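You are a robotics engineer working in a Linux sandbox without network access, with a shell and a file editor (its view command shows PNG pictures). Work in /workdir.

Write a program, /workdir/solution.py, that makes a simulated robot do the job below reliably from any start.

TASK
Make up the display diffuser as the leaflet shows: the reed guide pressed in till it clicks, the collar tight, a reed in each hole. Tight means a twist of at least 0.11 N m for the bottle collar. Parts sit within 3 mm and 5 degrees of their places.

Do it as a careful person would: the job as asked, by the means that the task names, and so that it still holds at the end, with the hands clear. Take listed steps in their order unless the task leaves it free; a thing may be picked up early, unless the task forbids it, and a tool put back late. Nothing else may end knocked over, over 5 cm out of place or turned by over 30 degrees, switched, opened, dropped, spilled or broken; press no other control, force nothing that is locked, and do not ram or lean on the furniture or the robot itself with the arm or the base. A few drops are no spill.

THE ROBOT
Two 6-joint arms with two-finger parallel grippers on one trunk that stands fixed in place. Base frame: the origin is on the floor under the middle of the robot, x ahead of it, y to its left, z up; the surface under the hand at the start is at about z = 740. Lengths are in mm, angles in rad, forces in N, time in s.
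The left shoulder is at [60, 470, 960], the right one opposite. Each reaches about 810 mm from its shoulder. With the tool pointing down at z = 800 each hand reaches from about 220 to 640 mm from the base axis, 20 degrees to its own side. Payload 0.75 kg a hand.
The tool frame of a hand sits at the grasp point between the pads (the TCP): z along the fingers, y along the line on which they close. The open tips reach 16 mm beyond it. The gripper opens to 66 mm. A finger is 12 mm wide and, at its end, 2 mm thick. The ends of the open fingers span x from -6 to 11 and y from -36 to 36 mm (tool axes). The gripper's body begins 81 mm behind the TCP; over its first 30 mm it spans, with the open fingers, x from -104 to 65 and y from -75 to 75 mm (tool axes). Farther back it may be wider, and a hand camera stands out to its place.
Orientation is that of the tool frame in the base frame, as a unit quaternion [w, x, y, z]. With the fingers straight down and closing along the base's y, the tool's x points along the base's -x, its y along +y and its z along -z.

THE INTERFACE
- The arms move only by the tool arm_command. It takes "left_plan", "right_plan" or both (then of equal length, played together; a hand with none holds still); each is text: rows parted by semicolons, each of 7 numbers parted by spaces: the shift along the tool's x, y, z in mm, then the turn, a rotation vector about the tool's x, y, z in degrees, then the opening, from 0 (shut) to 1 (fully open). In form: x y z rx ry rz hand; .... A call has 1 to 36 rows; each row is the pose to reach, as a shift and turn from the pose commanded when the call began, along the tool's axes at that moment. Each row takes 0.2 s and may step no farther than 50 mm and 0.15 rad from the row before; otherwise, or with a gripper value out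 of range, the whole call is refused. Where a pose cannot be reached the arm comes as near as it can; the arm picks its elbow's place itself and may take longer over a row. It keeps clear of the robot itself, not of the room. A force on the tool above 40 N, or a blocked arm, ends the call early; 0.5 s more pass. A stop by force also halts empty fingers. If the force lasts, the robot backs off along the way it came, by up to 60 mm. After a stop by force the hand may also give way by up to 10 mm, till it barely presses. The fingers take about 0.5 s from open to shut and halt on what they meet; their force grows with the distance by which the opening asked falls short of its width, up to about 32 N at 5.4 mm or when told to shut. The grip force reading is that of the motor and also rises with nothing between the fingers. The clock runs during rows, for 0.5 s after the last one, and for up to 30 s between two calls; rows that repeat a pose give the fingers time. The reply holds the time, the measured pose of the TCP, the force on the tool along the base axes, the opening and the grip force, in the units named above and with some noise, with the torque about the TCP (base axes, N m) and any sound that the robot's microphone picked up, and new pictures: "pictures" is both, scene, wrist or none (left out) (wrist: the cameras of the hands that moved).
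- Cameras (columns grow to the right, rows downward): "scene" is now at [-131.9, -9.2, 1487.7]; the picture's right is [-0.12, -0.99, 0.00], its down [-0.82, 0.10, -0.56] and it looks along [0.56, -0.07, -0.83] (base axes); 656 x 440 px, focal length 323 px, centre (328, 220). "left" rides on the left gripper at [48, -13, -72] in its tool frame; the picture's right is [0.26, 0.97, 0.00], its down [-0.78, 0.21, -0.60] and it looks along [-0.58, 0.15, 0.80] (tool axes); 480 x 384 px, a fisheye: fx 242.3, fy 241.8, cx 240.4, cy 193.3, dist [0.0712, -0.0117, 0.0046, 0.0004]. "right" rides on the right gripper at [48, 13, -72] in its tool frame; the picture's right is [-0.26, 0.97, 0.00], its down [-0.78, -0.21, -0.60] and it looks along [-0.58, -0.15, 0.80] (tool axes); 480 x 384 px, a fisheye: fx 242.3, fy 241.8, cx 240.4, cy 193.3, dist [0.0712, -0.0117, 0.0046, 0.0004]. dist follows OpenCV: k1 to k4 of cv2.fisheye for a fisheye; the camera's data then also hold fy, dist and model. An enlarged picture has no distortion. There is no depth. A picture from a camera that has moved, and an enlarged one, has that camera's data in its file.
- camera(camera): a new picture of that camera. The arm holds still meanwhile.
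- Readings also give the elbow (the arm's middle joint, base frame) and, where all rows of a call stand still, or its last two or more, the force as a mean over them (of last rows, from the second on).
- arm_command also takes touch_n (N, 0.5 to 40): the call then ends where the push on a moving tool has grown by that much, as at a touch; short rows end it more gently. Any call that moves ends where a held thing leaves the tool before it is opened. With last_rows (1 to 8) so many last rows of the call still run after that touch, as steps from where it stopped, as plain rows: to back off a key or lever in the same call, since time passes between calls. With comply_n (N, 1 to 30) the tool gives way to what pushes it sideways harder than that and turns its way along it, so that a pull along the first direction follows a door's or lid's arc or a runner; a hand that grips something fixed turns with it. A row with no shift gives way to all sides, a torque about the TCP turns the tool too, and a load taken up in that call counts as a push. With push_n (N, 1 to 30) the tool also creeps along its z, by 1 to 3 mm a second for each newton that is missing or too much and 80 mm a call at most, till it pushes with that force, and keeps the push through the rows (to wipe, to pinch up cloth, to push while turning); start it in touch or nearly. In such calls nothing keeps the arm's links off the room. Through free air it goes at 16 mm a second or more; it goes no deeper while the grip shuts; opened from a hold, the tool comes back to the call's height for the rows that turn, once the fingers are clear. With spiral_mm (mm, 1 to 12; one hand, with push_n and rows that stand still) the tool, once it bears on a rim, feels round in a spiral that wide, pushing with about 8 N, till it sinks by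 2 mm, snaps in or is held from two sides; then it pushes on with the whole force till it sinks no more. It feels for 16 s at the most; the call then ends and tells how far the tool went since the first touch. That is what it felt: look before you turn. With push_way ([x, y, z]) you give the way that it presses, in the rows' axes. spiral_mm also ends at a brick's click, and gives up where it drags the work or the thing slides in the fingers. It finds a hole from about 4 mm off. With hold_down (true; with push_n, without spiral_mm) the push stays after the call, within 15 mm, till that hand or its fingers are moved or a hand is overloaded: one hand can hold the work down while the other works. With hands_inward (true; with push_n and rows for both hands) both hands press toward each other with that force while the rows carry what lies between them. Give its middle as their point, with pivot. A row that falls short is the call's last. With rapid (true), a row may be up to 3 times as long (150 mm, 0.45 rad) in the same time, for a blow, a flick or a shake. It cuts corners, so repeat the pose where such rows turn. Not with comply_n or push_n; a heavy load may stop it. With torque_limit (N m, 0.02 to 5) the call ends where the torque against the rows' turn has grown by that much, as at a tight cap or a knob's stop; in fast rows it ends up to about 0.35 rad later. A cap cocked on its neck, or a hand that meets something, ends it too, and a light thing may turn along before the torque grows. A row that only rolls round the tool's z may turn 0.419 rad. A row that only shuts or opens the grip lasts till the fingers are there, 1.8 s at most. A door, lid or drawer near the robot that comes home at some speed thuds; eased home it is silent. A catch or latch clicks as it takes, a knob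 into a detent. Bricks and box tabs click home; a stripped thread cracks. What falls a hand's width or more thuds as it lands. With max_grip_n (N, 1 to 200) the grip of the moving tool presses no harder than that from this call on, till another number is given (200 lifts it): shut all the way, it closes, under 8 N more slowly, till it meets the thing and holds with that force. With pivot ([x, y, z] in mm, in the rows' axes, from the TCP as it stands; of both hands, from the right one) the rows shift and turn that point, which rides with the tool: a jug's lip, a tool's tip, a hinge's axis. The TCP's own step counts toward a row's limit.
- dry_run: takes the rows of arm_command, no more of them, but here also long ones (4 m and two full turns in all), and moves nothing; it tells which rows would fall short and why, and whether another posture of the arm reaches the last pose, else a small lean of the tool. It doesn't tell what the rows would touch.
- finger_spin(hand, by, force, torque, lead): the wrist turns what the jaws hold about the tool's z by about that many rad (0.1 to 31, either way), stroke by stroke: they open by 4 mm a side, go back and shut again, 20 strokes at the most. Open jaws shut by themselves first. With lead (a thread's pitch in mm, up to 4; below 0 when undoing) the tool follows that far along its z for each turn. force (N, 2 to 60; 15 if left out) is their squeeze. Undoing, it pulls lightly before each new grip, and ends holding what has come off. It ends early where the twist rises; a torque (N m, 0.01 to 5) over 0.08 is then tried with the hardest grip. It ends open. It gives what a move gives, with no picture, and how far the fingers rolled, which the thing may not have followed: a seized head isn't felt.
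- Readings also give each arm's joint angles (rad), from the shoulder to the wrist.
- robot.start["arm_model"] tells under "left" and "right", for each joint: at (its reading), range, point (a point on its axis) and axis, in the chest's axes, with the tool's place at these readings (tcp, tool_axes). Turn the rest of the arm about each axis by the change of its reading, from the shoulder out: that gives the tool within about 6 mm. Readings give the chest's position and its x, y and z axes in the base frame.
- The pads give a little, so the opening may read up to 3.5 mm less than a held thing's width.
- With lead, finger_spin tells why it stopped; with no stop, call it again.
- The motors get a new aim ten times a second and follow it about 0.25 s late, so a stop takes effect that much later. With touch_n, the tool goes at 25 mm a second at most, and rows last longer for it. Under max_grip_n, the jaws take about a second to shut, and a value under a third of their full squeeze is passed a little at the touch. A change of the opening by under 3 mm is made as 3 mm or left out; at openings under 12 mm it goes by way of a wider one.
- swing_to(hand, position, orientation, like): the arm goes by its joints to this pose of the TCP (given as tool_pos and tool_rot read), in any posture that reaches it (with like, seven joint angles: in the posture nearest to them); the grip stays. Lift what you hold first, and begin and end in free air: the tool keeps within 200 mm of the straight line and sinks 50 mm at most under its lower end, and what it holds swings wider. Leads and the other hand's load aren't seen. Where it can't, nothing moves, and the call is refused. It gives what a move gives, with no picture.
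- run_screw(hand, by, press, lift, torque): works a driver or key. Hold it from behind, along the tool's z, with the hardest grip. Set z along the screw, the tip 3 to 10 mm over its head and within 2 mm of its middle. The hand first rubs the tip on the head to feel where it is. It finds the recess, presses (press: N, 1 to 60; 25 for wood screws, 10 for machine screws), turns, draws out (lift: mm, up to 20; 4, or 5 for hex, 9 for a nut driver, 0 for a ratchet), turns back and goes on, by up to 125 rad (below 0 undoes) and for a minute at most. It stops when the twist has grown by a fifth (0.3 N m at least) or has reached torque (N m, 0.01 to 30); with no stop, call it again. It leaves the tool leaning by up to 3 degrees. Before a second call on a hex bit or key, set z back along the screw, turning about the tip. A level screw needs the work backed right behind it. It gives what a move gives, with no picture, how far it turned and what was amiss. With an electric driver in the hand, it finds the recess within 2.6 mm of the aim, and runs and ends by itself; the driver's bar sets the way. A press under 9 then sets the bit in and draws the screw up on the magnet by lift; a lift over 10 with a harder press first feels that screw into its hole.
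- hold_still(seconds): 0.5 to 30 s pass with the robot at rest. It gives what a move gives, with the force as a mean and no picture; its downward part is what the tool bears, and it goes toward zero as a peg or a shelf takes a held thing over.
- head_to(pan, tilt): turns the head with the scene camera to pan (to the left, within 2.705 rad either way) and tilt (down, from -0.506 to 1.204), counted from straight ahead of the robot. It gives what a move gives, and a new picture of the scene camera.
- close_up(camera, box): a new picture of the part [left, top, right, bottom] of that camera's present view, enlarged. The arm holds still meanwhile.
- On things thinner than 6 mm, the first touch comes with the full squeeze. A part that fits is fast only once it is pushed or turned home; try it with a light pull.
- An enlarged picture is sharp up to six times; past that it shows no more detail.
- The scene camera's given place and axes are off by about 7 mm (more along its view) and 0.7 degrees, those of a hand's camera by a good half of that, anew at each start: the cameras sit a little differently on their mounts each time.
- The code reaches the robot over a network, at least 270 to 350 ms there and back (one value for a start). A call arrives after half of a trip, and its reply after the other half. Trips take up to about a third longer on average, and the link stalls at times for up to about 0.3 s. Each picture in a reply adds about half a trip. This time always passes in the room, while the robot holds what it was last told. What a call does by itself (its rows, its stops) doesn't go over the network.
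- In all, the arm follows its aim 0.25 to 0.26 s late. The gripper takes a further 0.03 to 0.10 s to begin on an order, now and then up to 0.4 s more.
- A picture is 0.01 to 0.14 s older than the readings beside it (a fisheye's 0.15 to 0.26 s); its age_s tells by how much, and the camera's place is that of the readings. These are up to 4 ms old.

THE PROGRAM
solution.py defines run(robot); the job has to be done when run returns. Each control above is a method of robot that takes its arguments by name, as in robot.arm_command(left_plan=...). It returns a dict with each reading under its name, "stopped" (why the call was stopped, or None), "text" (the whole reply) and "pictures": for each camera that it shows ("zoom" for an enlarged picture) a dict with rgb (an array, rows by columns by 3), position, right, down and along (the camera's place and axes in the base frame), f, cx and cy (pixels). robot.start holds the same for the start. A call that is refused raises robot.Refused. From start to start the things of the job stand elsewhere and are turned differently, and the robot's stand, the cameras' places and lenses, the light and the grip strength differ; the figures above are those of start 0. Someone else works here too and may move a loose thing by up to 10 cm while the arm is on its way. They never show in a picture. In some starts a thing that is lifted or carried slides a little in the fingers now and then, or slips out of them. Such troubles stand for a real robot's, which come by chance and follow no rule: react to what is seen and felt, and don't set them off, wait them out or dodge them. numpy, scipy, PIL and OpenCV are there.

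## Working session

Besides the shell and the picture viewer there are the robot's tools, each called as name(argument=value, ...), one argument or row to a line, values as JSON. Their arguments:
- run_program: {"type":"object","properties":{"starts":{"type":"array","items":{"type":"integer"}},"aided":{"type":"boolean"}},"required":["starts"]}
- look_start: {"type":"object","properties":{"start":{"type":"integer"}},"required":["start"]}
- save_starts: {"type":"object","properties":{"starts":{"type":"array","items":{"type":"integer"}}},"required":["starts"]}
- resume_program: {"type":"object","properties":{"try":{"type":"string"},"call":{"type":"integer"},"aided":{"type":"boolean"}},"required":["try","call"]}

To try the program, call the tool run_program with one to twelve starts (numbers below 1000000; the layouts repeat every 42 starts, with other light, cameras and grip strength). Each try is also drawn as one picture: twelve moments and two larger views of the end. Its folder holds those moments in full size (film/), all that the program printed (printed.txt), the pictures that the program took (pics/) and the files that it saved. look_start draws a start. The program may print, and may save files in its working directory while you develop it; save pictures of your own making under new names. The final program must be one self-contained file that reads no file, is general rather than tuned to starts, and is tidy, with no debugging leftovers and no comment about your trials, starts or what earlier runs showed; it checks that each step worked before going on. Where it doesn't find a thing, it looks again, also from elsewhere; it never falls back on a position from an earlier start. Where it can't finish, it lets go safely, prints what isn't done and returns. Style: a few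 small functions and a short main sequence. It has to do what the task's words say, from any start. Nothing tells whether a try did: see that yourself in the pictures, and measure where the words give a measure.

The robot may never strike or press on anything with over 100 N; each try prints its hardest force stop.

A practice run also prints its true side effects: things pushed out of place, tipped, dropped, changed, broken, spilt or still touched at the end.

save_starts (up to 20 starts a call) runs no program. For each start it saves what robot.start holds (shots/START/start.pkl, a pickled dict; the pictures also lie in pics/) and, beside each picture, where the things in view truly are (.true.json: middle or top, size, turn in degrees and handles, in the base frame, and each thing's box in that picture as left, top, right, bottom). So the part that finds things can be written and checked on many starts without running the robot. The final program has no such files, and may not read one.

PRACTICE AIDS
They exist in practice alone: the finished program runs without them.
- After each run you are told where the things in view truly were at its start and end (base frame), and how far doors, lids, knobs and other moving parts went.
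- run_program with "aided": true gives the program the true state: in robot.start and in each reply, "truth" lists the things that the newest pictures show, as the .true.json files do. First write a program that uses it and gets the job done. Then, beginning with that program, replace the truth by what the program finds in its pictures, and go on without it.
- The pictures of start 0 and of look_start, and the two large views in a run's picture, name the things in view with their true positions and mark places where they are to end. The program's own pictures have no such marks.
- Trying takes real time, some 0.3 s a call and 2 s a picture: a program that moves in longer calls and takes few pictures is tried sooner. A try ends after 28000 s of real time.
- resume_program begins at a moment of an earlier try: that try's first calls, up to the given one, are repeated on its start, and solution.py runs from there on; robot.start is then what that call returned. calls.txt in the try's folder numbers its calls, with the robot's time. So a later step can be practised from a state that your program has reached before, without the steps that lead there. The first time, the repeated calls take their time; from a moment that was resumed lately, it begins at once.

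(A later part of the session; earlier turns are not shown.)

```bash
cd /workdir; cat src/p0_head.py src/p1_view.py src/p2_arm.py
```

```text
"""Make up the display diffuser: bottle, reed guide, collar, five reeds."""
import copy
from collections import namedtuple
from functools import lru_cache

import cv2
import numpy as np
from scipy.optimize import least_squares
from scipy.spatial import ConvexHull
from scipy.spatial.transform import Rotation

UP = np.array([0.0, 0.0, 1.0])


class Failed(Exception):
    """The job cannot be finished."""


class Setback(Exception):
    """A try at a step has come to nothing."""


# ---------------------------------------------------------------- geometry

def unit(v):
    v = np.asarray(v, float)
    return v / (np.linalg.norm(v, axis=-1, keepdims=True) + 1e-12)


def length(v):
    return np.linalg.norm(v, axis=-1)


def turn(vector):
    return Rotation.from_rotvec(vector).as_matrix()


def turn_of(matrix):
    return Rotation.from_matrix(matrix).as_rotvec()


def turn_onto(a, b):
    """The least turn that takes direction a onto direction b."""
    return turn(unit(np.cross(a, b)) * angle(a, b))


def angle(a, b):
    return np.arccos(np.clip(np.sum(unit(a) * unit(b), -1), -1, 1))


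def heading(azimuth):
    return np.stack([np.cos(azimuth), np.sin(azimuth), 0.0 * azimuth], -1)


def frame(axis):
    """A frame whose z is the given axis."""
    x = unit(np.cross([0.31, 0.93, 0.17], axis))
    return np.column_stack([x, np.cross(axis, x), axis])


def line(a, b, count):
    """Points and tangents along a straight edge."""
    a, b = np.array(a, float), np.array(b, float)
    steps = (np.arange(count)[:, None] + 0.5) / count
    return a + steps * (b - a), np.tile(unit(b - a), (count, 1))


def circle(centre, radius, count):
    """Points and tangents round a level circle."""
    a = np.arange(count) * 2 * np.pi / count
    out = np.column_stack([np.cos(a), np.sin(a), 0 * a])
    return np.array(centre) + radius * out, np.cross(UP, out)


def joined(pieces):
    return tuple(np.concatenate(column) for column in zip(*pieces))


def facing(azimuth, pitch, roll=0.0):
    """The axes of a tool that leans by pitch from straight down toward azimuth."""
    return Rotation.from_euler('ZYZ', np.stack(np.broadcast_arrays(azimuth, np.pi - pitch, roll), -1)).as_matrix()


def bearing(v):
    return np.arctan2(v[..., 1], v[..., 0])


def grid(*ranges):
    """All combinations of the values, one column for each range."""
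    return [column.ravel() for column in np.meshgrid(*ranges, indexing='ij')]


def box(xs, ys, zs):
    return np.column_stack(grid(xs, ys, zs)).astype(float)


class Body:
    """A thing of some shape at the place p with the axes R."""

    def __init__(self, shape, p, R=np.eye(3)):
        self.shape, self.p, self.R = shape, np.array(p, float), R

    @property
    def axis(self):
        return self.R[:, 2]

    def at(self, points):
        return self.p + np.asarray(points) @ self.R.T

    def hull(self):
        return self.at(self.shape.corners)

    def distance(self, points):
        return self.shape.distance((points - self.p) @ self.R)

    def moved(self, shift):
        return Body(self.shape, self.p + shift, self.R)


class Block:
    """The shape of a box."""

    def __init__(self, xs, ys, zs):
        self.corners = box(xs, ys, zs)

    def distance(self, points):
        gaps = np.maximum(self.corners[0] - points, points - self.corners[-1])
        return np.maximum(np.maximum(gaps[..., 0], gaps[..., 1]), gaps[..., 2])


# ---------------------------------------------------------------- pictures

class View:
    """A picture with the place p and the axes R of its camera."""

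    def __init__(self, picture):
        self.p = np.array(picture['position'], float)
        axes = np.column_stack([picture['right'], picture['down'], picture['along']])
        self.R = Rotation.from_matrix(axes).as_matrix()
        self.f = np.array([picture['f'], picture.get('fy', picture['f'])])
        self.c = np.array([picture['cx'], picture['cy']]) - 0.5
        self.fisheye = np.r_[1, picture['dist']][::-1] if picture.get('model') == 'fisheye' else None
        self.rgb = picture['rgb']
        self.size = np.array(self.rgb.shape[1::-1])
        self.tone = cv2.GaussianBlur(np.sqrt(self.rgb.astype(np.float32) + 4), (0, 0), 0.7)
        self.hidden = np.zeros(self.rgb.shape[:2], np.uint8)

    def without_robot(self):
        """Leave out what is as dark as the robot."""
        bright = cv2.blur(self.rgb.max(2), (3, 3))
        self.hidden = cv2.dilate(np.uint8(bright < 0.24 * np.percentile(bright, 90)), np.ones((5, 5)))
        return self

    def without(self, solids):
        """The view with the outlines of these convex solids left out."""
        view = copy.copy(self)
        view.hidden = self.hidden.copy()
        for points in solids:
            points = points[(points - self.p) @ self.R[:, 2] > 8]
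            if len(points):
                outline = cv2.convexHull(np.int32(np.clip(self.project(points), -9999, 9999)))
                cv2.fillConvexPoly(view.hidden, outline, 1)
                cv2.polylines(view.hidden, [outline], True, 1, 7)
        return view

    def in_warmth(self):
        """The view with edges only where warm colours meet cold ones."""
        view = copy.copy(self)
        view.tone = np.dstack([5 * self.warmth()] * 3)
        return view

    def warmth(self):
        red, _, blue = cv2.split(cv2.GaussianBlur(self.rgb.astype(np.float32), (0, 0), 1))
        return (red - blue) / (red + blue + 40)

    def placed(self, p, R):
        view = copy.copy(self)
        view.p, view.R = p, R
        return view

    def project(self, points):
        c = (points - self.p) @ self.R
        if self.fisheye is None:
            return c[..., :2] / np.maximum(c[..., 2:], 1e-3) * self.f + self.c
        off = np.arctan2(length(c[..., :2]), c[..., 2])
        return unit(c[..., :2]) * (off * np.polyval(self.fisheye, off ** 2))[..., None] * self.f + self.c

    def ray(self, pixels):
        m = (np.asarray(pixels, float) - self.c) / self.f
        off = np.arctan(length(m))
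        for _ in range(0 if self.fisheye is None else 8):
            off = length(m) / np.polyval(self.fisheye, off ** 2)
        return np.concatenate([unit(m) * np.sin(off)[..., None], np.cos(off)[..., None]], -1) @ self.R.T

    def on_level(self, pixels, z):
        rays = self.ray(pixels)
        return self.p + rays * ((z - self.p[2]) / rays[..., 2:])

    def sample(self, image, pixels):
        flat = np.clip(pixels.reshape(-1, 2), -9, 9999).astype(np.float32)
        grid = np.resize(flat, (len(flat) // 512 + 1, 512, 2))
        values = cv2.remap(image, grid, None, cv2.INTER_LINEAR, borderMode=cv2.BORDER_REPLICATE)
        return values.reshape(-1, *image.shape[2:])[:len(flat)].reshape(*pixels.shape[:-1], *image.shape[2:])

    def shows(self, pixels):
        inside = np.all((pixels > 2) & (pixels < self.size - 3), -1)
        return inside & (self.sample(self.hidden, pixels) == 0)

    def normals(self, points, tangents):
        pixels = self.project(points)
        along = unit(self.project(points + 0.1 * tangents) - pixels)
        return pixels, along[..., ::-1] * [-1, 1]

    def nearest_edges(self, pixels, normals, reach):
        """How far along its normal the picture's edge lies from each pixel, and that edge's strength."""
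        steps = np.arange(-reach - 1, reach + 1.01, 0.5)
        across = pixels[:, None] + steps[:, None] * normals[:, None]
        aside = normals[:, None, ::-1] * [1, -1]
        profile = sum(self.sample(self.tone, across + k * aside) for k in (-1, 0, 1)) / 3
        slope = length(profile[:, 2:] - profile[:, :-2])
        before, here, after = slope[:, :-2], slope[:, 1:-1], slope[:, 2:]
        merit = np.minimum(here, 1 + 0.1 * here) * np.exp(-0.5 * (steps[2:-2] / reach) ** 2)
        merit *= (here >= before) & (here >= after)
        best = np.arange(len(pixels)), merit.argmax(1)
        bend = np.minimum(before[best] - 2 * here[best] + after[best], -1e-6)
        shift = steps[2:-2][best[1]] + 0.25 * (before[best] - after[best]) / bend
        return shift, here[best] * (merit[best] > 0)


def close_up(robot, camera, view, around, radius):
    """An enlarged picture of a ball round a point, from the camera whose whole picture is placed like view."""
    half = np.clip(view.f[0] * radius / length(around - view.p), 30, view.size[1] / 2 - 1) * np.array([1, 1])
    middle = np.clip(view.project(around), half, view.size - half)
    box = np.rint(np.r_[middle - half, middle + half]).astype(int).tolist()
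    return View(robot.close_up(camera=camera, box=box)['pictures']['zoom'])


Fit = namedtuple('Fit', 'p R support allround count weight')
ANY_AXES = [frame(np.cos(tilt) * UP + np.sin(tilt) * heading(way)) for tilt in np.radians(np.arange(0, 181, 15))
            for way in np.linspace(0, 2 * np.pi, max(1, round(24 * np.sin(tilt))), endpoint=False)]


def fit_edges(views, edges, p, R, spread, reaches, faint=0.25):
    """Move a body from the pose (p, R) until its edges lie on those of the pictures.

    edges(eye) gives their points and tangents in the body's own frame; spread is how far off each
    part of the pose may be, and reaches how many pixels away the edges are looked for, round by round.
    The fit's support is the share of the edges that were met, and allround that share in the worst direction.
    """
    spread, moved = np.array(spread, float), np.zeros(6)
    for reach in reaches:
        pieces = []
        for view in views:
            points, tangents = edges((view.p - p) @ R)
            points = points @ R.T
            pixels, normals = view.normals(p + points, tangents @ R.T)
            shift, strength = view.nearest_edges(pixels, normals, reach)
            push = np.sum((view.project(p + points + 0.01 * np.eye(3)[:, None]) - pixels) * normals, -1).T / 0.01
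            columns = -shift, np.hstack([push, np.cross(points, push)]) * spread, strength > faint, normals
            pieces.append([column[view.shows(pixels)] for column in columns])
        (gap, slope, found, normals), step = joined(pieces), np.zeros(6)
        for width in reach / np.array([2.0, 3, 3, 4, 5, 5]):
            trust = 4 * found / (1 + ((gap + slope @ step) / width) ** 2) ** 2
            weight = slope.T @ (trust[:, None] * slope) + np.eye(6)
            step = -np.linalg.solve(weight, slope.T @ (trust * gap) + moved)
        moved += step
        p, R = p + (step * spread)[:3], turn((step * spread)[3:]) @ R
    met = normals[found & (np.abs(gap + slope @ step) < 0.4 * reaches[-1])]
    allround = np.linalg.eigvals(np.linalg.solve(normals.T @ normals + np.eye(2), met.T @ met)).real.min()
    return Fit(p, R, len(met) / max(len(gap), 1), allround, len(gap), weight / np.outer(spread, spread))


class Match:
    """Tells how well the edges of a picture bear out a body near a point, with so many mm of slack."""

    def __init__(self, view, point, slack):
        self.view = view
        scale = view.f[0] / length(point - view.p)
        blur = max(0.12 * scale, 0.5)
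        tone = cv2.GaussianBlur(view.tone, (0, 0), blur)
        dx, dy = (cv2.Sobel(tone, -1, *order) * np.hypot(blur, 1) / 8 for order in ((1, 0), (0, 1)))
        xx, xy, yy = ((a * b).sum(2) for a, b in ((dx, dx), (dx, dy), (dy, dy)))
        self.maps = []
        for c, s in heading(np.arange(12) * np.pi / 12)[:, :2].tolist():
            across = np.abs(c * c * xx + 2 * c * s * xy + s * s * yy)
            strength = np.maximum(np.sqrt(across) - 2 * np.sqrt(np.abs(xx + yy - across)), 0)
            merit = strength / (strength + 0.15)
            spread = cv2.dilate(merit, cv2.getStructuringElement(cv2.MORPH_ELLIPSE, (2 * int(slack * scale) + 1,) * 2))
            near = cv2.blur(spread, (int(8 * scale) | 1,) * 2)
            self.maps.append(np.pad((spread - 0.5 * near - 0.2) * (view.hidden == 0), 1))
        self.maps = np.array(self.maps)

    def merits(self, body, shifts):
        """The merit of the body at each of these shifts."""
        points, tangents = body.shape.edges((self.view.p - body.p) @ body.R)
        pixels, normals = self.view.normals(body.at(points), tangents @ body.R.T)
        push = self.view.project(body.at(points) + np.eye(3)[:, None]) - pixels
        x, y = (np.clip(pixels[:, k] + shifts @ push[..., k] + 1.5, 0, self.view.size[k] + 1).astype(int) for k in (0, 1))
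        return self.maps[np.rint(bearing(normals) * 12 / np.pi).astype(int) % 12, y, x].sum(1) / np.sqrt(len(points))


def search(views, bodies, shifts, slack, spread, tries):
    """Try these poses of a body with these shifts, fit the most promising to the pictures, and give the best."""
    rough, fine = ([Match(view, bodies[0].p, mm) for view in views] for mm in (slack, 0.3))
    merits = np.array([sum(match.merits(body, shifts) for match in rough) for body in bodies])
    reach = max(3, 1.3 * slack * max(view.f[0] / length(bodies[0].p - view.p) for view in views))
    promise, axes, found = merits.max(1), np.array([body.axis for body in bodies]), []
    for _ in range(min(tries, len(bodies))):
        k = promise.argmax()
        promise -= 0.6 * (angle(axes, axes[k]) < 0.5)
        promise[k], body = -np.inf, bodies[k]
        fit = fit_edges(views, body.shape.edges, body.p + shifts[merits[k].argmax()], body.R, spread, np.geomspace(reach, 2, 5))
        body = Body(body.shape, fit.p, fit.R)
        body.merit = sum(match.merits(body, np.zeros((1, 3)))[0] for match in fine)
        body.support, body.allround, body.count = fit.support, fit.allround, fit.count
        found.append(body)
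    return max(found, key=worth)


def worth(body):
    return body.merit + 3 * body.support


def search_near(views, body, far, tilt):
    """Find a body again, within so many mm and rad of where it is thought to be."""
    steps, leans = np.arange(-far, far + 0.1), (0, -1, 1) if tilt else 0
    bodies = [Body(body.shape, body.p, turn(tilt * body.R @ lean) @ body.R) for lean in box(leans, leans, 0)]
    shifts = box(steps, steps, steps if len(views) > 1 else 0.6 * steps[::far]) @ frame(unit(body.p - views[-1].p)).T
    return search(views, bodies, shifts, 0.8, [2, 2, 2] + [0.001 + 0.6 * tilt] * 3, 5)


def search_again(views, body, sunk=6):
    """Find a body close to where it is thought to be, unless it is plainly seen to have tipped, or sunk by up to so much."""
    steps = np.arange(-6, 6.1, 1.5)
    tipped = [Body(body.shape, body.p, body.R @ R) for R in ANY_AXES if R[2, 2] > 0.7]
    other = search(views, tipped, box(steps, steps, np.arange(-sunk, 6.1, 1.5)), 1.2, [2, 2, 2, 0.1, 0.1, 0.1], 10)
    near, far = (search_near(views, guess, 4, 0.05) for guess in (body, other))
    alike = angle(far.axis, body.axis) < 0.15 and length(far.p - body.p) < 6
    return far if worth(far) > worth(near) + (0.3 if alike else 1.6) else near

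# ---------------------------------------------------------------- arms

UPPER_ARM, FOREARM, HAND = np.array([59.5, 0, 300]), 300.0, 199.75
LOWEST = np.array([-3.05, -1.81, 0.45, -3.05, -1.83, -3.05])
HIGHEST = np.array([3.05, 1.22, 3.10, 3.05, 2.19, 3.05])
JAWS = 66.0


def forward(q):
    """The TCP from the shoulder, and the tool's axes, for one or many sets of joint angles."""
    upper = Rotation.from_euler('ZY', q[..., :2])
    fore = Rotation.from_euler('ZY', np.stack([q[..., 0], q[..., 1] + q[..., 2]], -1))
    R = (fore * Rotation.from_euler('ZYZ', q[..., 3:])).as_matrix()
    return upper.apply(UPPER_ARM) + fore.apply(FOREARM * UP) + HAND * R[..., 2], R


def inverse(p, R, near):
    """Joint angles for one or many tool poses, with the wrist posture nearest to near."""
    wrist = p - HAND * R[..., 2]
    a, b, crook = length(UPPER_ARM), FOREARM, angle(UPPER_ARM, UP)
    bend = np.arccos(np.clip((length(wrist) ** 2 - a * a - b * b) / (2 * a * b), -1, 1))
    waist = np.arctan2(wrist[..., 1], wrist[..., 0])
    shoulder = angle(wrist, UP) - crook - np.arctan2(b * np.sin(bend), a + b * np.cos(bend))
    fore = Rotation.from_euler('ZY', np.stack([waist, shoulder + bend + crook], -1)).as_matrix()
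    M = np.swapaxes(fore, -1, -2) @ R
    one, other = (np.stack([waist, shoulder, bend + crook, np.arctan2(s * M[..., 1, 2], s * M[..., 0, 2]),
                            s * np.arccos(np.clip(M[..., 2, 2], -1, 1)),
                            np.arctan2(s * M[..., 2, 1], -s * M[..., 2, 0])], -1) for s in (1, -1))
    return np.where(np.abs(one - near)[..., 3:4] <= np.abs(other - near)[..., 3:4], one, other)


def gravity_levers(q):
    """How hard gravity bears on each joint, from -1 to 1."""
    fore = q[..., 1] + q[..., 2]
    roll, pitch = q[..., 3], q[..., 4]
    return np.stack([0 * fore, (np.sin(q[..., 1] + 0.2) + np.sin(fore)) / 2, np.sin(fore),
                     -np.sin(fore) * np.sin(roll) * np.sin(pitch),
                     np.sin(fore) * np.cos(pitch) + np.cos(fore) * np.cos(roll) * np.sin(pitch), 0 * fore], -1)


def hand_solids(opening):
    """The hand as convex solids in the tool's frame, the two fingers first."""
    slices = [(16.5, -2, 8, 0, 2), (-30, -19, 22, 4, 22), (-50, -27, 28, 6, 27), (-72, -21, 21, 6, 27)]
    finger = np.vstack([box((back, front), (inner, outer), z) for z, back, front, inner, outer in slices])
    finger[:, 1] += opening / 2
    bracket = np.vstack([box(x, (-27, 27), z) for x, z in ((-40, -135), (-40, -110), (-104, -90), (-117, -113), (-70, -139))])
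    return [finger, finger * [1, -1, 1], bracket, box((-21, 28), (-77, 77), (-101, -71)),
            box((20, 64), (-25, 25), (-97, -72)), box((-40, 37), (-37, 37), (-235, -100))]


@lru_cache
def hand_points(opening):
    """Points along all edges of the hand."""
    points = [np.linspace(solid[a], solid[b], int(length(solid[a] - solid[b]) / 16) + 2) for solid in hand_solids(opening)
              for corners in ConvexHull(solid).simplices for a, b in zip(corners, np.roll(corners, 1))]
    return np.unique(np.vstack(points).round(2), axis=0)


class Arm:
    """One arm. Its joints stick, and read a little wrong; both are made up for here."""

    SPREAD = np.r_[[0.04] * 6, [0.01] * 6, [15.0, 15.0, 3.0], [5.0] * 3, [0.008] * 3]
    PLAY = np.array([3.8, 9.5, 7.0, 1.5, 1.5, 5.0]) * 1e-3
    SAG = np.array([0, -23.0, -9.7, -12.0, -7.0, 0]) * 1e-3
    STIFFNESS = np.array([43, 265, 227, 78, 37, 10.4])

    def __init__(self, robot, name):
        self.robot, self.name = robot, name
        self.side = 1 if name == 'left' else -1
        self.signs = np.array([-self.side, 1, 1, -self.side, 1, -self.side])
        model = robot.start['arm_model'][name]
        self.shoulder = np.add(model['point'][1], np.round(robot.start['chest position']))
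        self.errors = np.zeros(len(self.SPREAD))
        self.sightings, self.heard, self.lost, self.drag = [], '', None, np.inf
        self.opening, self.held, self.span, self.load, self.parked = JAWS, None, 0.0, 0.0, False
        self.read(robot.start)
        self.aim = self.q.copy()
        p, R = forward(self.q)
        view = View(robot.start['pictures'][name])
        self.mount, self.lens = (R.T @ (view.p - self.shoulder - p), R.T @ view.R), view

    @property
    def base(self):
        return self.shoulder + self.errors[12:15]

    def read(self, reply):
        self.reply = reply
        w, x, y, z = reply[self.name + '_tool_rot']
        self.q = np.delete(reply[self.name + '_joint angles'], 2) * self.signs
        self.refine(np.array(reply[self.name + '_tool_pos']), Rotation.from_quat([x, y, z, w]).as_matrix())
        self.width = reply[self.name + '_gripper_width']
        self.force, self.torque = np.array(reply[self.name + '_contact_force']), np.array(reply[self.name + '_wrist_torque'])
        self.heard += reply['text'].partition('heard:')[2].partition('\n')[0]
        return reply

    def check_hold(self, slipped=False):
        if self.held and self.width < 0.7 * self.held.shape.radius:
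            self.lost, self.held, self.load = self.carried(), None, 0.0
            raise Setback('the %s has slipped out of the fingers' % self.lost.shape.name)
        if self.held and (slipped or abs(self.width - self.span) > 3):
            self.span = self.width
            raise Setback('the %s has slid in the fingers' % self.held.shape.name)

    def carried(self):
        p, R = self.pose()
        return Body(self.held.shape, p + R @ self.held.p, R @ self.held.R)

    def carry(self, part):
        p, R = self.pose()
        self.held, self.load, self.span = Body(part.shape, (part.p - p) @ R, R.T @ part.R), part.shape.weight, self.width

    def refine(self, p, R):
        """Sharpen the rounded joint readings with the tool's read pose."""
        places, axes = forward(self.q + np.vstack([np.zeros(6), 1e-4 * np.eye(6)]))
        gaps = np.hstack([(places + self.shoulder - p) / 0.1, turn_of(axes @ R.T) / 2e-3])
        slopes = (gaps[1:] - gaps[0]).T / 1e-4
        self.q = self.q - np.linalg.solve(slopes.T @ slopes + np.eye(6) / 1e-6, slopes.T @ gaps[0])

    def pose(self, q=None, errors=None):
        """The true pose of the tool."""
        q, e = self.q if q is None else q, self.errors if errors is None else errors
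        p, R = forward(q + e[:6] + e[6:12] * gravity_levers(q))
        return p + self.shoulder + e[12:15], R

    def joints(self, p, R, near=np.zeros(6)):
        """The joint readings at which the tool truly has this pose."""
        e = self.errors
        q = inverse(p - self.base, R, near) - e[:6]
        return q - e[6:12] * gravity_levers(q)

    def camera_pose(self, q=None, errors=None):
        e = self.errors if errors is None else errors
        p, R = self.pose(q, e)
        return p + R @ (self.mount[0] + e[15:18]), R @ turn(e[18:21]) @ self.mount[1]

    def solids(self):
        p, R = self.pose()
        elbow, wrist = np.array(self.reply[self.name + '_elbow']), p - HAND * R[:, 2]
        joint = box((-40, 40), (-40, 40), (-40, 40))
        return [p + solid @ R.T for solid in hand_solids(self.width)] + [np.vstack([elbow + joint, wrist + joint])]

    def command(self, path, **options):
        """Aim the motors at these joint angles, one after the other; true if nothing stopped the arm."""
        if min(aim[2] for aim in path) < LOWEST[2] - 0.15:
            raise Setback('the %s arm cannot reach so far' % self.name)
        p, R = forward(self.aim)
        places, axes = forward(np.array(path))
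        rows = np.hstack([(places - p) @ R, np.degrees(turn_of(R.T @ axes))])
        plan = ';'.join(' '.join('%.3f' % v for v in [*row, self.opening / JAWS]) for row in rows)
        reply = self.read(self.robot.arm_command(**{self.name + '_plan': plan}, **options))
        free = not reply['stopped'] and 'out of reach' not in reply['text']
        self.aim, self.parked = np.array(path[-1]) if free else self.q + self.sag(self.q), False
        if self.held and not free:
            self.read(self.robot.hold_still(seconds=1.0))
        self.check_hold('left the tool' in reply['text'])
        return free

    def follow(self, path, step=40.0, **options):
        """Like command, with as many rows put in between as the robot needs."""
        rows = [self.aim]
        for aim in path:
            gap = aim - rows[-1]
            count = int(max(np.abs(gap) @ [650, 650, 450, 200, 200, 0] / step, np.abs(gap).sum() / 0.14)) + 1
            rows += list(rows[-1] + gap * np.arange(1, count + 1)[:, None] / count)
        return all(self.command(rows[i:i + 20], **options) for i in range(1, len(rows), 20))

    def levers(self, q, tip=np.zeros(3)):
        """How far, in metres, a point that rides with the tool rises for each joint's turn."""
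        places, axes = forward(q + np.vstack([np.zeros(6), 1e-4 * np.eye(6)]))
        heights = (places + axes @ tip)[:, 2]
        return (heights[1:] - heights[0]) / 0.1

    def sag(self, q):
        """What the aim has to be ahead of the joints to bear the arm and its load."""
        return self.SAG * gravity_levers(q) + self.load * self.levers(q) / self.STIFFNESS

    def aims(self, path):
        """The aims that take the sagging, sticking joints along a path."""
        return [goal + self.sag(goal) + self.PLAY * np.clip((goal - since) / 0.002, -1, 1)
                for since, goal in zip([self.q, *path], path)]

    def swing(self, goal):
        """Go through free air, joint by joint."""
        aim = np.clip(self.aims([goal])[0], LOWEST - [0, 0, 0.1, 0, 0, 0], HIGHEST)
        p, R = forward(aim)
        x, y, z, w = Rotation.from_matrix(R).as_quat().tolist()
        try:
            self.read(self.robot.swing_to(hand=self.name, position=(p + self.shoulder).tolist(), orientation=[w, x, y, z],
                                          like=np.insert(aim * self.signs, 2, 0).tolist()))
            self.aim = aim
        except self.robot.Refused:
            self.follow([aim])

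    def straight(self, p, R, step=15.0):
        """The joint angles along a straight way to a pose."""
        start, axes = self.pose()
        swivel = turn_of(R @ axes.T)
        count = int(max(length(p - start) / step, length(swivel) / 0.08)) + 1
        path = [self.q]
        for share in np.arange(1, count + 1) / count:
            path.append(self.joints(start + share * (p - start), turn(share * swivel) @ axes, path[-1]))
        return path[1:]

    def glide(self, p, R, step=15.0, **options):
        return self.follow(self.aims(self.straight(p, R, step)), **options)

    def off(self, p, R, tip=np.zeros(3)):
        """How far a point that rides with the tool is from where this pose has it."""
        here, axes = self.pose()
        return here - p + (axes - R) @ tip

    def poise(self, p, R, tip=np.zeros(3), way=-UP, within=0.5):
        """Come to a pose along the given way, again and again till it is met, with every joint ready to go on."""
        self.goal = goal = self.joints(p, R, self.q)
        run_up = goal - self.joints(p - 5 * way, R, goal)
        play = self.PLAY * np.where(run_up > 0, 1, -1)
        aim = goal + self.sag(goal) + play
        for attempt in range(10):
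            back = aim - run_up - 2.5 * play
            if not self.follow([back, back, (back + aim) / 2, aim, aim, aim - 0.8 * play * (np.abs(run_up) < 1e-3)]):
                raise Setback('the %s hand was stopped' % self.name)
            miss = self.off(p, R, tip)
            if max(length(np.cross(miss, way)), abs(miss @ way) / 3) < within * (1 + attempt / 8):
                return
            aim = aim + (goal - self.q) * max(0.9 - 0.2 * attempt, 0.4)

    def advance(self, shift, step=3.0):
        """Move on in a straight line from the pose last come to."""
        p, R = self.pose(self.goal)
        count = int(length(shift) / step - 0.01) + 1
        path = [self.joints(p + shift * k / count, R, self.goal) for k in range(count + 1)]
        self.goal = path[-1]
        return self.follow([self.aim + q - path[0] for q in path[1:]])

    def feel(self, shift, lag=3.0, step=1.5):
        """Move on in short steps, till the tool falls behind by more than its joints stick; true if it went all the way."""
        start, way, behind = self.pose()[0], unit(shift), [0.0]
        for k in range(1, int(length(shift) / step) + 12):
            if not self.advance(step * way):
                return False
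            gone = (self.pose()[0] - start) @ way
            behind.append(k * step - gone)
            if gone > length(shift) - step / 2 or behind[-1] > min(behind[-5:]) + lag * (1 if gone > 3 else 1.8):
                break
        return gone > length(shift) - step / 2

    def bear(self, newtons, over, tip=np.zeros(3)):
        """Press down harder by so much, and keep the tip over its place."""
        aim = self.aim - newtons * self.levers(self.q, tip) / self.STIFFNESS
        p, R = forward(aim)
        here, axes = self.pose()
        return self.follow([inverse(p + 0.6 * (over - here - axes @ tip) * [1, 1, 0], R, aim)])

    def ease(self):
        """Stop pressing."""
        self.follow([(self.aim + self.q + self.sag(self.q)) / 2, self.q + self.sag(self.q)])

    def rest(self, seconds=0.5):
        self.read(self.robot.hold_still(seconds=seconds))
        self.check_hold()

    def grip(self, opening):
        if opening != self.opening:
            self.opening, self.held, self.load = opening, None, 0.0
            self.command([self.aim] * 2)

    def picture(self, around=None, radius=None):
        """A picture from the hand's camera: the whole, or a close-up of a ball round a point."""
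        self.rest()
        if around is None:
            view = View(self.robot.camera(camera=self.name)['pictures'][self.name])
        else:
            view = close_up(self.robot, self.name, self.lens.placed(*self.camera_pose()), around, radius)
        return view.placed(*self.camera_pose())

    def look(self, board):
        """Take a picture, and learn from the board in it where the hand truly is."""
        view = self.picture().without_robot()
        view.R = board.rough_axes(view, 0.11)
        fit = board.place_camera([view], (5, 4, 3))
        if fit.support > 0.6 and fit.count > 110:
            self.sightings.append((self.q, fit.p, fit.R, np.linalg.inv(fit.weight)))
            self.learn()

    def learn(self):
        """Fit the arm's errors to all sightings of the board, trusting those from near this posture most."""
        q, p, R, scatter = map(np.array, zip(*self.sightings))
        slack = 0.1 + 0.5 * np.minimum(length(q - self.q), 1)
        floor = slack[:, None, None] ** 2 * np.diag([1, 1, 1, 2e-5, 2e-5, 2e-5])
        whiten = np.linalg.inv(np.linalg.cholesky(scatter + floor))

        def gaps(x):
            places, axes = self.camera_pose(q, x * self.SPREAD)
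            gap = np.hstack([places - p, turn_of(axes @ np.swapaxes(R, 1, 2))])
            return np.r_[np.einsum('nij,nj->ni', whiten, gap).ravel(), x]

        self.errors = least_squares(gaps, self.errors / self.SPREAD, loss='soft_l1', f_scale=2).x * self.SPREAD
```

```bash
cd /workdir; cat src/p3_board.py src/p4_parts.py src/p5_bench.py
```

```text
# ---------------------------------------------------------------- the board

TABLE, FELT, PLINTH_TOP = 740.0, 749.0, 773.0
FELT_HALF, PLINTH_HALF, PLINTH_AT = np.array([90.2, 305.5]), np.array([45.0, 60.0]), np.array([10.0, 20.0])
RECESS_RADIUS, RECESS_FLOOR = 28.9, 756.0


class Board:
    """The parts board with the plinth on it: the yardstick for every camera and arm."""

    def __init__(self, centre, yaw):
        self.centre, self.R = np.r_[centre, 0], turn(yaw * UP)
        self.seat = self.at(*PLINTH_AT, RECESS_FLOOR)

    def at(self, x, y, z):
        return self.centre + self.R @ [x, y, z]

    def corners(self, middle, half, z):
        return [self.at(*(middle + half * signs), z) for signs in ((-1, -1), (1, -1), (1, 1), (-1, 1))]

    def outline(self, eye):
        """The edges between felt and wood, each with the wood on its left."""
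        felt, top = self.corners(0, FELT_HALF, FELT), self.corners(PLINTH_AT, PLINTH_HALF, PLINTH_TOP)
        pieces = [line(felt[i], felt[i - 1], (80, 24)[i % 2]) for i in range(4)]
        for a, b in zip(np.roll(top, 1, 0), top):
            drop = (PLINTH_TOP - FELT) * UP * (np.cross(b - a, UP) @ (eye - a) > 0)
            pieces.append(line(a - drop, b - drop, 24))
        return joined(pieces)

    def rough_axes(self, view, span):
        """The camera's axes, turned by up to span, that put wood and felt on their sides of the outline."""
        points, tangents = self.outline(view.p)
        warm = np.pad(np.where(view.hidden, np.nan, view.warmth()), 1, constant_values=np.nan)
        sweep = np.arange(-span, span, 2.5 / view.f[0])
        turns = np.stack(np.meshgrid(sweep, sweep, np.arange(-span, span + 0.01, span / 2)), -1).reshape(-1, 3) @ view.R.T
        on, beside = (view.project((p - view.p) @ turn(turns) + view.p) for p in (points, points + np.cross(UP, tangents)))
        wood, felt = (np.clip(np.rint(on + k * unit(beside - on)).astype(int) + 1, 0, view.size + 1) for k in (3, -3))
        step = warm[wood[..., 1], wood[..., 0]] - warm[felt[..., 1], felt[..., 0]]
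        return turn(turns[np.nansum(np.clip(step, -0.15, 0.15), 1).argmax()]) @ view.R

    def place_camera(self, views, reaches):
        """The pose at which the camera of these views sees the board as they do."""
        eye = views[0].p
        points, tangents = joined([self.outline(eye), circle(self.at(*PLINTH_AT, PLINTH_TOP), RECESS_RADIUS, 48)])
        fit = Fit(eye, np.eye(3), 0, 0, 0, None)
        for shown, rounds in (([view.in_warmth() for view in views], reaches), (views, (2, 2))):
            fit = fit_edges(shown, lambda _: (points - eye, tangents), fit.p, fit.R, [10] * 3 + [0.05] * 3, rounds)
        return fit._replace(p=eye + (eye - fit.p) @ fit.R, R=fit.R.T @ views[0].R)


def find_board(view):
    """Match the board's pattern of felt and wood to a map of the table top."""
    cell = 4.0
    x, y = np.meshgrid(np.arange(50, 850, cell), np.arange(-750, 750, cell), indexing='ij')
    pixels = view.project(np.stack([x, y, 0 * x + FELT], -1))
    warm, seen = view.sample(view.warmth(), pixels), view.shows(pixels)
    warm = np.clip(warm - np.percentile(warm[seen], 60) + 0.08, -0.08, 0.08) * seen
    near = np.stack(np.meshgrid(np.arange(-50, 51), np.arange(-90, 91), indexing='ij'), -1) * cell
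    best = []
    for yaw in np.radians(np.arange(-20, 21, 2)):
        local = near @ turn(yaw * UP)[:2, :2]
        past = np.max(np.abs(local) - FELT_HALF, -1)
        pattern = np.sign(past) * (np.abs(past) < 16) + 0.3 * np.all(np.abs(local - PLINTH_AT) < PLINTH_HALF, -1)
        match = cv2.filter2D(warm.astype(np.float32), -1, pattern, borderType=cv2.BORDER_CONSTANT)
        best.append((match.max(), x.flat[match.argmax()], y.flat[match.argmax()], yaw))
    _, *centre, yaw = max(best)
    return Board(centre, yaw)


class Scene:
    """The camera on the head, placed by the board."""

    def __init__(self, robot):
        self.robot = robot
        self.view = View(robot.camera(camera='scene')['pictures']['scene']).without_robot()
        self.board = find_board(self.view)
        self.view.R = self.board.rough_axes(self.view, 0.02)
        views = [self.picture(self.board.at(0, y, FELT), 120) for y in (-220, 0, 220)]
        fit = self.board.place_camera(views, (12, 8, 5, 4, 3))
        if fit.support < 0.6:
            raise Failed('the parts board is not to be seen')
        self.view = self.view.placed(fit.p, fit.R)

    def picture(self, around=None, radius=None):
        if around is None:
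            view = View(self.robot.camera(camera='scene')['pictures']['scene'])
        else:
            view = close_up(self.robot, 'scene', self.view, around, radius)
        return view.placed(self.view.p, self.view.R)

# ---------------------------------------------------------------- the parts

class Shape:
    """A turned part, given by the corners (radius, height, sharp) of its section, counter-clockwise.

    grips are the heights above its middle at which the pads may take it, the best first.
    """

    def __init__(self, name, corners, grips, weight=0.0):
        corners = np.array(corners, float)
        self.name, self.grips, self.weight = name, grips, weight
        self.height, self.radius = corners[:, 1].max(), corners[:, 0].max()
        self.section, self.sharp = corners[:, :2] - [0, self.height / 2], corners[:, 2] > 0
        self.sides = np.roll(self.section, -1, 0) - self.section
        self.outward = unit(self.sides)[:, ::-1] * [1, -1]
        self.solid = np.zeros((1000, 400), np.uint8)
        cv2.fillPoly(self.solid, [np.int32(10 * self.section + [0, 500])], 1)
        self.solid = cv2.erode(self.solid, np.ones((3, 3)))
        self.corners = self.rings(16)[0].reshape(-1, 3)
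        self.size, self.foot = np.hypot(self.radius, self.height / 2), -self.height / 2 * UP

    def distance(self, points):
        return np.maximum(np.hypot(points[..., 0], points[..., 1]) - self.radius, np.abs(points[..., 2]) - self.height / 2)

    def holds(self, points):
        rows, columns = np.clip(10 * points[..., 2] + 500, 0, 999), np.minimum(10 * length(points[..., :2]), 399)
        return self.solid[rows.astype(int), columns.astype(int)] > 0

    def rings(self, count):
        """Points and tangents round every corner of the section."""
        out, tangents = circle([0, 0, 0], 1, count)
        points = self.section[:, None, :1] * out + self.section[:, None, 1:] * UP
        return points, np.broadcast_to(tangents, points.shape), out

    def edges(self, eye):
        """The outline and the sharp corners that an eye sees; all in the part's own frame."""
        points, tangents, out = self.rings(40)
        normals = self.outward[:, None, :1] * out + self.outward[:, None, 1:] * UP
        after, before = (np.sum(n * (eye - points), -1) > 0 for n in (normals, np.roll(normals, 1, 0)))
        shown = ((after != before) | (after & self.sharp[:, None])) & (self.section[:, :1] > 0)
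        pieces = [(points[shown], tangents[shown])]
        for (r, z), (dr, dz), (nr, nz) in zip(self.section, self.sides, self.outward):
            graze = (r * nr - nz * (eye[2] - z)) / (nr * length(eye[:2]) + 1e-9)
            for swing in (1, -1) if nr > 0.1 and abs(graze) < 1 and np.hypot(dr, dz) > 2 else ():
                way = heading(bearing(eye) + swing * np.arccos(graze))
                count = int(8 * np.hypot(dr, dz) / self.radius) + 1
                pieces.append(line(r * way + z * UP, (r + dr) * way + (z + dz) * UP, count))
        points, tangents = joined(pieces)
        sight = points[:, None] + unit(eye - points)[:, None] * np.geomspace(0.7, 2.5 * self.radius, 40)[:, None]
        free = ~self.holds(sight).any(1)
        return points[free], tangents[free]


class Reed(Shape):
    """A thin rod."""

    def __init__(self):
        super().__init__('reed', [(1.5, z, 0) for z in range(0, 201, 20)], [92.0])

    def edges(self, eye):
        side = self.radius * unit(np.cross(UP, eye))
        return joined([line(k * side + self.foot, k * side - self.foot, 100) for k in (1, -1)] +
                      [line(k * self.foot - 0.7 * side, k * self.foot + 0.7 * side, 5) for k in (1, -1)])


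class Plinth(Block):
    """The block with the round recess; its frame lies in the middle of the recess's floor."""

    name, size = 'plinth', 70.0

    def __init__(self):
        super().__init__((-45, 45), (-60, 60), (-7, 17))

    def edges(self, eye):
        top = self.corners[[1, 5, 7, 3]]
        pieces = [circle(17 * UP, RECESS_RADIUS, 48)]
        for a, b in zip(np.roll(top, 1, 0), top):
            pieces.append(line(a, b, 24))
            if np.cross(b - a, UP) @ unit(eye - a) > 0.15:
                pieces += [line(a - 24 * UP, b - 24 * UP, 16), line(a, a - 24 * UP, 5), line(b, b - 24 * UP, 5)]
        return joined(pieces)


class Leaflet(Block):
    """The standing card; its frame lies in the middle of its lower edge, with z up its face."""

    name, lean = 'leaflet', turn([0, 0.48, 0])
    face = np.array([(0, -210, 0), (0, 210, 0), (0, 210, 303), (0, -210, 303)])

    def __init__(self):
        super().__init__((0, 200), (-210, 210), (-100, 303))

    def edges(self, eye):
        return joined([line(a, b, 30) for a, b in zip(np.roll(self.face, 1, 0), self.face)])


class Mouth:
    """The top of the closed bottle: the collar's ring and the guide's five holes, from the middle of the guide's face."""

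    name, size, holes = 'holes', 24.0, circle([0, 0, 0], 8.5, 5)[0]

    def edges(self, eye):
        points, tangents = COLLAR.edges(eye + 10 * UP)
        return joined([(points - 10 * UP, tangents)] + [circle(hole, 3.5, 24) for hole in self.holes])


BOTTLE = Shape('bottle', [(0, 0, 0), (27, 0, 0), (28, 1.5, 0), (28, 17.4, 1), (28, 41.8, 1), (28, 56.2, 0), (23.2, 64.2, 0),
                          (16, 69, 1), (16, 86, 1), (13.6, 86, 1), (13.6, 40, 0), (0, 40, 0)], [-8.0, 0.0, 35.0], 2.5)
GUIDE = Shape('reed guide', [(0, 7, 0), (11.1, 7, 1), (11.1, 0, 1), (11.9, 0, 1), (12.6, 7, 1), (15, 7, 1), (15, 15, 1),
                             (0, 15, 0)], [3.5, -2.0, 7.0, -5.5])
COLLAR = Shape('collar', [(17, 0, 1), (21, 0, 1), (21, 23.3, 0), (20.3, 24, 1), (14, 24, 1), (13.2, 23.2, 0), (13.2, 22, 0),
                          (17, 22, 0)], [2.0, -4.0, 9.0])
REED, PLINTH, LEAFLET, MOUTH = Reed(), Plinth(), Leaflet(), Mouth()

# ---------------------------------------------------------------- the bench

PLATFORM_TOP = 836.0


def find_platform(view):
    """The robot's own platform, which reaches over the table's edge."""
    x, y = np.meshgrid(np.arange(130, 230, 0.5), np.arange(-300, 300, 10.0))
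    pixels = view.project(np.stack([x, y, 0 * x + PLATFORM_TOP], -1))
    profile = np.median(view.sample(view.tone, pixels), 0)
    slope = length(profile[8:] - profile[:-8])
    rise = np.argmax(slope > min(0.5 * slope.max(), 1.0))
    return Body(Block((-600, 0), (-900, 900), (-200, 0)), [x[0, 4 + rise + slope[rise:rise + 12].argmax()], 0, PLATFORM_TOP])


def find_leaflet(view, board):
    """Try the card's outline at all places behind the board, and fit the one that is palest inside."""
    points, tangents = LEAFLET.edges(None)
    pale = cv2.blur(np.log(view.rgb[..., 2] + np.float32(20)), (3, 3))
    places = board.centre + box(np.arange(100, 400, 10), np.arange(-250, 251, 10), TABLE)
    tried = []
    for yaw in np.arange(-0.7, 0.71, 0.04):
        R = turn(yaw * UP) @ LEAFLET.lean
        inner, outer = (view.project(places[:, None] + (points + k * np.cross([1, 0, 0], tangents)) @ R.T) for k in (8, -8))
        step = np.clip(view.sample(pale, inner) - view.sample(pale, outer), -0.3, 0.3)
        merits = np.sum(step * view.shows(inner) * view.shows(outer) * np.repeat([1, 2, 1, 1], 30), 1)
        tried.append((merits.max(), yaw, places[merits.argmax()]))
    _, yaw, place = max(tried)
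    fit = fit_edges([view], LEAFLET.edges, place, turn(yaw * UP) @ LEAFLET.lean, [6, 6, 0.1, 0.001, 0.001, 0.03], (4, 3, 2))
    return Body(LEAFLET, fit.p, fit.R)


class Bench:
    """The table with all that is known to be on it."""

    def __init__(self, scene, arms):
        self.scene, self.board, self.arms = scene, scene.board, arms
        self.platform, self.leaflet = find_platform(scene.view), find_leaflet(scene.view, self.board)
        self.table = Body(Block((-2000, 2000), (-2000, 2000), (0, TABLE)), [0, 0, 0])
        self.felt = Body(Block((-95, 95), (-310, 310), (0, FELT)), self.board.centre, self.board.R)
        self.rails = [Body(Block((-54, 54), (-5, 5), (0, 12)), self.board.at(0, y, FELT), self.board.R) for y in (-135, -245)]
        self.plinth = Body(PLINTH, self.board.seat, self.board.R)
        self.rims = [self.felt.at(box((-97, 97), (y - 6, y + 6), (TABLE, FELT))) for y in (-308, 308)]
        self.parts, self.sure, self.mouth = {}, False, None
        self.lying, self.standing, self.missed = [], [], []

    def tiles(self):
        """Enlarged pictures of the table round the board."""
        return [self.scene.picture(self.board.at(40, y, TABLE), 230) for y in (0, -300, 300)]

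    def shift_plinth(self, shift):
        """Take note that the plinth has moved, with all that stands on it."""
        for body in filter(None, [*self.parts.values(), *self.standing, self.mouth]):
            if length((body.p - self.plinth.p)[:2]) < RECESS_RADIUS:
                body.p = body.p + shift
        self.plinth.p = self.plinth.p + shift

    def things(self, but=()):
        every = [self.table, self.felt, self.platform, self.leaflet, self.plinth, *self.rails, *self.parts.values(),
                 *self.lying, *self.standing]
        return [body for body in every if body not in but]

    def room(self, points, but=()):
        """How far each point is from the nearest thing."""
        return np.min([body.distance(points) for body in self.things(but)], 0)

    def floor(self, points):
        """The height of what bears a thing at each of these points."""
        heights = np.full(np.shape(points)[:-1], TABLE)
        for body in (self.felt, *self.rails, self.plinth):
            top = body.hull()[:, 2].max()
            heights = np.where(body.distance(points * (1 - UP) + (top - 1) * UP) < 0, top, heights)
        return np.where(length((points - self.plinth.p)[..., :2]) < RECESS_RADIUS, RECESS_FLOOR, heights)

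    def fallen(self, part):
        """About where a part lies that has dropped from here."""
        below = [other.hull()[:, 2].max() - 7 for other in self.parts.values() if length((other.p - part.p)[:2]) < 10]
        return Body(part.shape, np.r_[part.p[:2], max([self.floor(part.p), *below]) + part.shape.height / 2])

    def map_of(self, views, z, known):
        """The table as these pictures show it, in cells of a millimetre: places, colours, and where nothing known lies."""
        known = [*known, *self.rims, self.leaflet.at(1.03 * LEAFLET.face - 8 * UP)]
        x, y = np.meshgrid(np.arange(self.platform.p[0] - 15, self.board.centre[0] + 300),
                           np.arange(-520, 520) + self.board.centre[1], indexing='ij')
        places = np.stack([x, y, 0 * x + z], -1)
        tone, seen = np.zeros(places.shape, np.float32), np.zeros(x.shape, bool)
        for view in views:
            pixels = view.project(places)
            shown = view.without(known).shows(pixels) & (self.platform.distance(view.on_level(pixels, PLATFORM_TOP - 1)) > 2)
            tone[shown & ~seen] = view.sample(view.tone, pixels[shown & ~seen])
            seen |= shown
        return places, tone, cv2.erode(np.uint8(seen), np.ones((3, 3))) > 0

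    def spots(self, views):
        """Places where edges run every way and nothing known lies, the plainest first."""
        known = [self.plinth, *self.rails, *self.parts.values(), *self.lying]
        places, tone, seen = self.map_of(views, FELT + 11, [body.hull() for body in known])
        dx, dy = (cv2.Sobel(tone, -1, *order) / 8 for order in ((1, 0), (0, 1)))
        weight = seen / (np.sqrt((dx * dx + dy * dy).sum(2)) + 0.5) ** 1.5
        xx, xy, yy = (cv2.GaussianBlur(np.float32((a * b).sum(2) * weight), (0, 0), 9)
                      for a, b in ((dx, dx), (dx, dy), (dy, dy)))
        strength = (xx + yy) / 2 - np.hypot((xx - yy) / 2, xy)
        peaks = (strength == cv2.dilate(strength, np.ones((31, 31)))) & (strength > 0.04)
        return places[peaks][np.argsort(-strength[peaks])]

    def resting(self, view, shape, point, far):
        """The best fit of a part that lies any way up within so many mm of where this point is seen."""
        pixel, slack = view.project(point), shape.radius / 13
        floor = max(self.floor(point), point[2] - shape.size)
        steps = np.arange(-far, far + 0.1, 1.3 * slack)
        bodies = [Body(shape, view.on_level(pixel, floor - (shape.corners @ R[2]).min()), R) for R in ANY_AXES]
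        return search([view], bodies, box(steps, steps, 0), slack, [3, 3, 3, 0.1, 0.1, 0.1], 12)

    def guesses(self, views, shape, count):
        """Where these pictures may show a part, the likeliest first."""
        fits, found = [], []
        for spot in self.spots(views)[:count]:
            view = min(views, key=lambda view: length(view.project(spot) - view.size / 2))
            fits.append(self.resting(view.without([body.hull() for body in self.parts.values()]), shape, spot,
                                     shape.height / 2 + 8))
        for body in sorted(fits, key=lambda body: -body.merit):
            clear = min(thing.distance(body.p) for thing in (self.leaflet, self.platform, *self.parts.values())) > 5
            if body.merit > 1 and clear and all(length(body.p - other.p) > 20 for other in found):
                found.append(body)
        return found

    def laid(self, view, ends):
        """The reed that is seen between two points, laid on what bears it."""
        pixels, along = view.project(ends), np.linspace(-1, 1, 81)[:, None]
        rises = np.arange(-30, 30.1, 0.5)
        for _ in range(3):
            floor = self.floor(ends.mean(0) + along * (ends[1] - ends[0]) / 2)[:, None]
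            heights = np.max(floor - along * rises, 0) + REED.radius
            ends = view.on_level(pixels, heights.min() + rises[heights.argmin()] * np.array([[-1], [1]]))
        return Body(REED, ends.mean(0), frame(unit(ends[1] - ends[0])))

    def reeds_in(self, views):
        """The reeds that these pictures show lying about, the plainest first."""
        rims = [self.felt.at(box((x - 4, x + 4), (-310, 310), (TABLE, FELT))) for x in (-94, 94)]
        places, tone, seen = self.map_of(views, FELT + 8, rims + [body.hull() for body in self.standing])
        span, middle, ridges, found = int(length(seen.shape)), np.array(seen.shape) / 2, [], []
        for way in np.radians(np.arange(0, 180, 1.5)):
            axes = turn(way * UP)[:2, :2]
            to_map = np.column_stack([axes, middle - axes @ [span / 2, span / 2]])
            bright, shown = (cv2.warpAffine(image, to_map[::-1], (span, span), flags=cv2.INTER_LINEAR + cv2.WARP_INVERSE_MAP)
                             for image in (tone[..., 0], np.float32(seen)))
            bright = cv2.blur(bright, (7, 1))
            ridge = np.clip(bright - np.maximum(np.roll(bright, 3, 0), np.roll(bright, -3, 0)), -0.1, 0.6) * shown / 0.6
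            merit = (3.5 * cv2.blur(ridge, (201, 1)) * 201 - 2.5 * cv2.blur(ridge, (261, 1)) * 261) / 201
            for row, column in np.argwhere((merit > 0.2) & (merit == cv2.dilate(merit, np.ones((9, 101))))):
                ridges.append((merit[row, column], way, *(to_map @ [column, row, 1])))
        for merit, way, x, y in sorted(ridges, reverse=True)[:200]:
            reed = self.laid(views[0], places[0, 0] + [x, y, 0] + np.outer([-100, 100], heading(way)))
            points = reed.at(line(REED.foot, -REED.foot, 50)[0])
            reed.merit = merit - sum(share * np.mean(other.distance(points) < 6)
                                     for share, others in ((1, found), (0.3, self.missed)) for other in others)
            if reed.merit > 0.2:
                found.append(reed)
        return sorted(found, key=lambda reed: -reed.merit)
```

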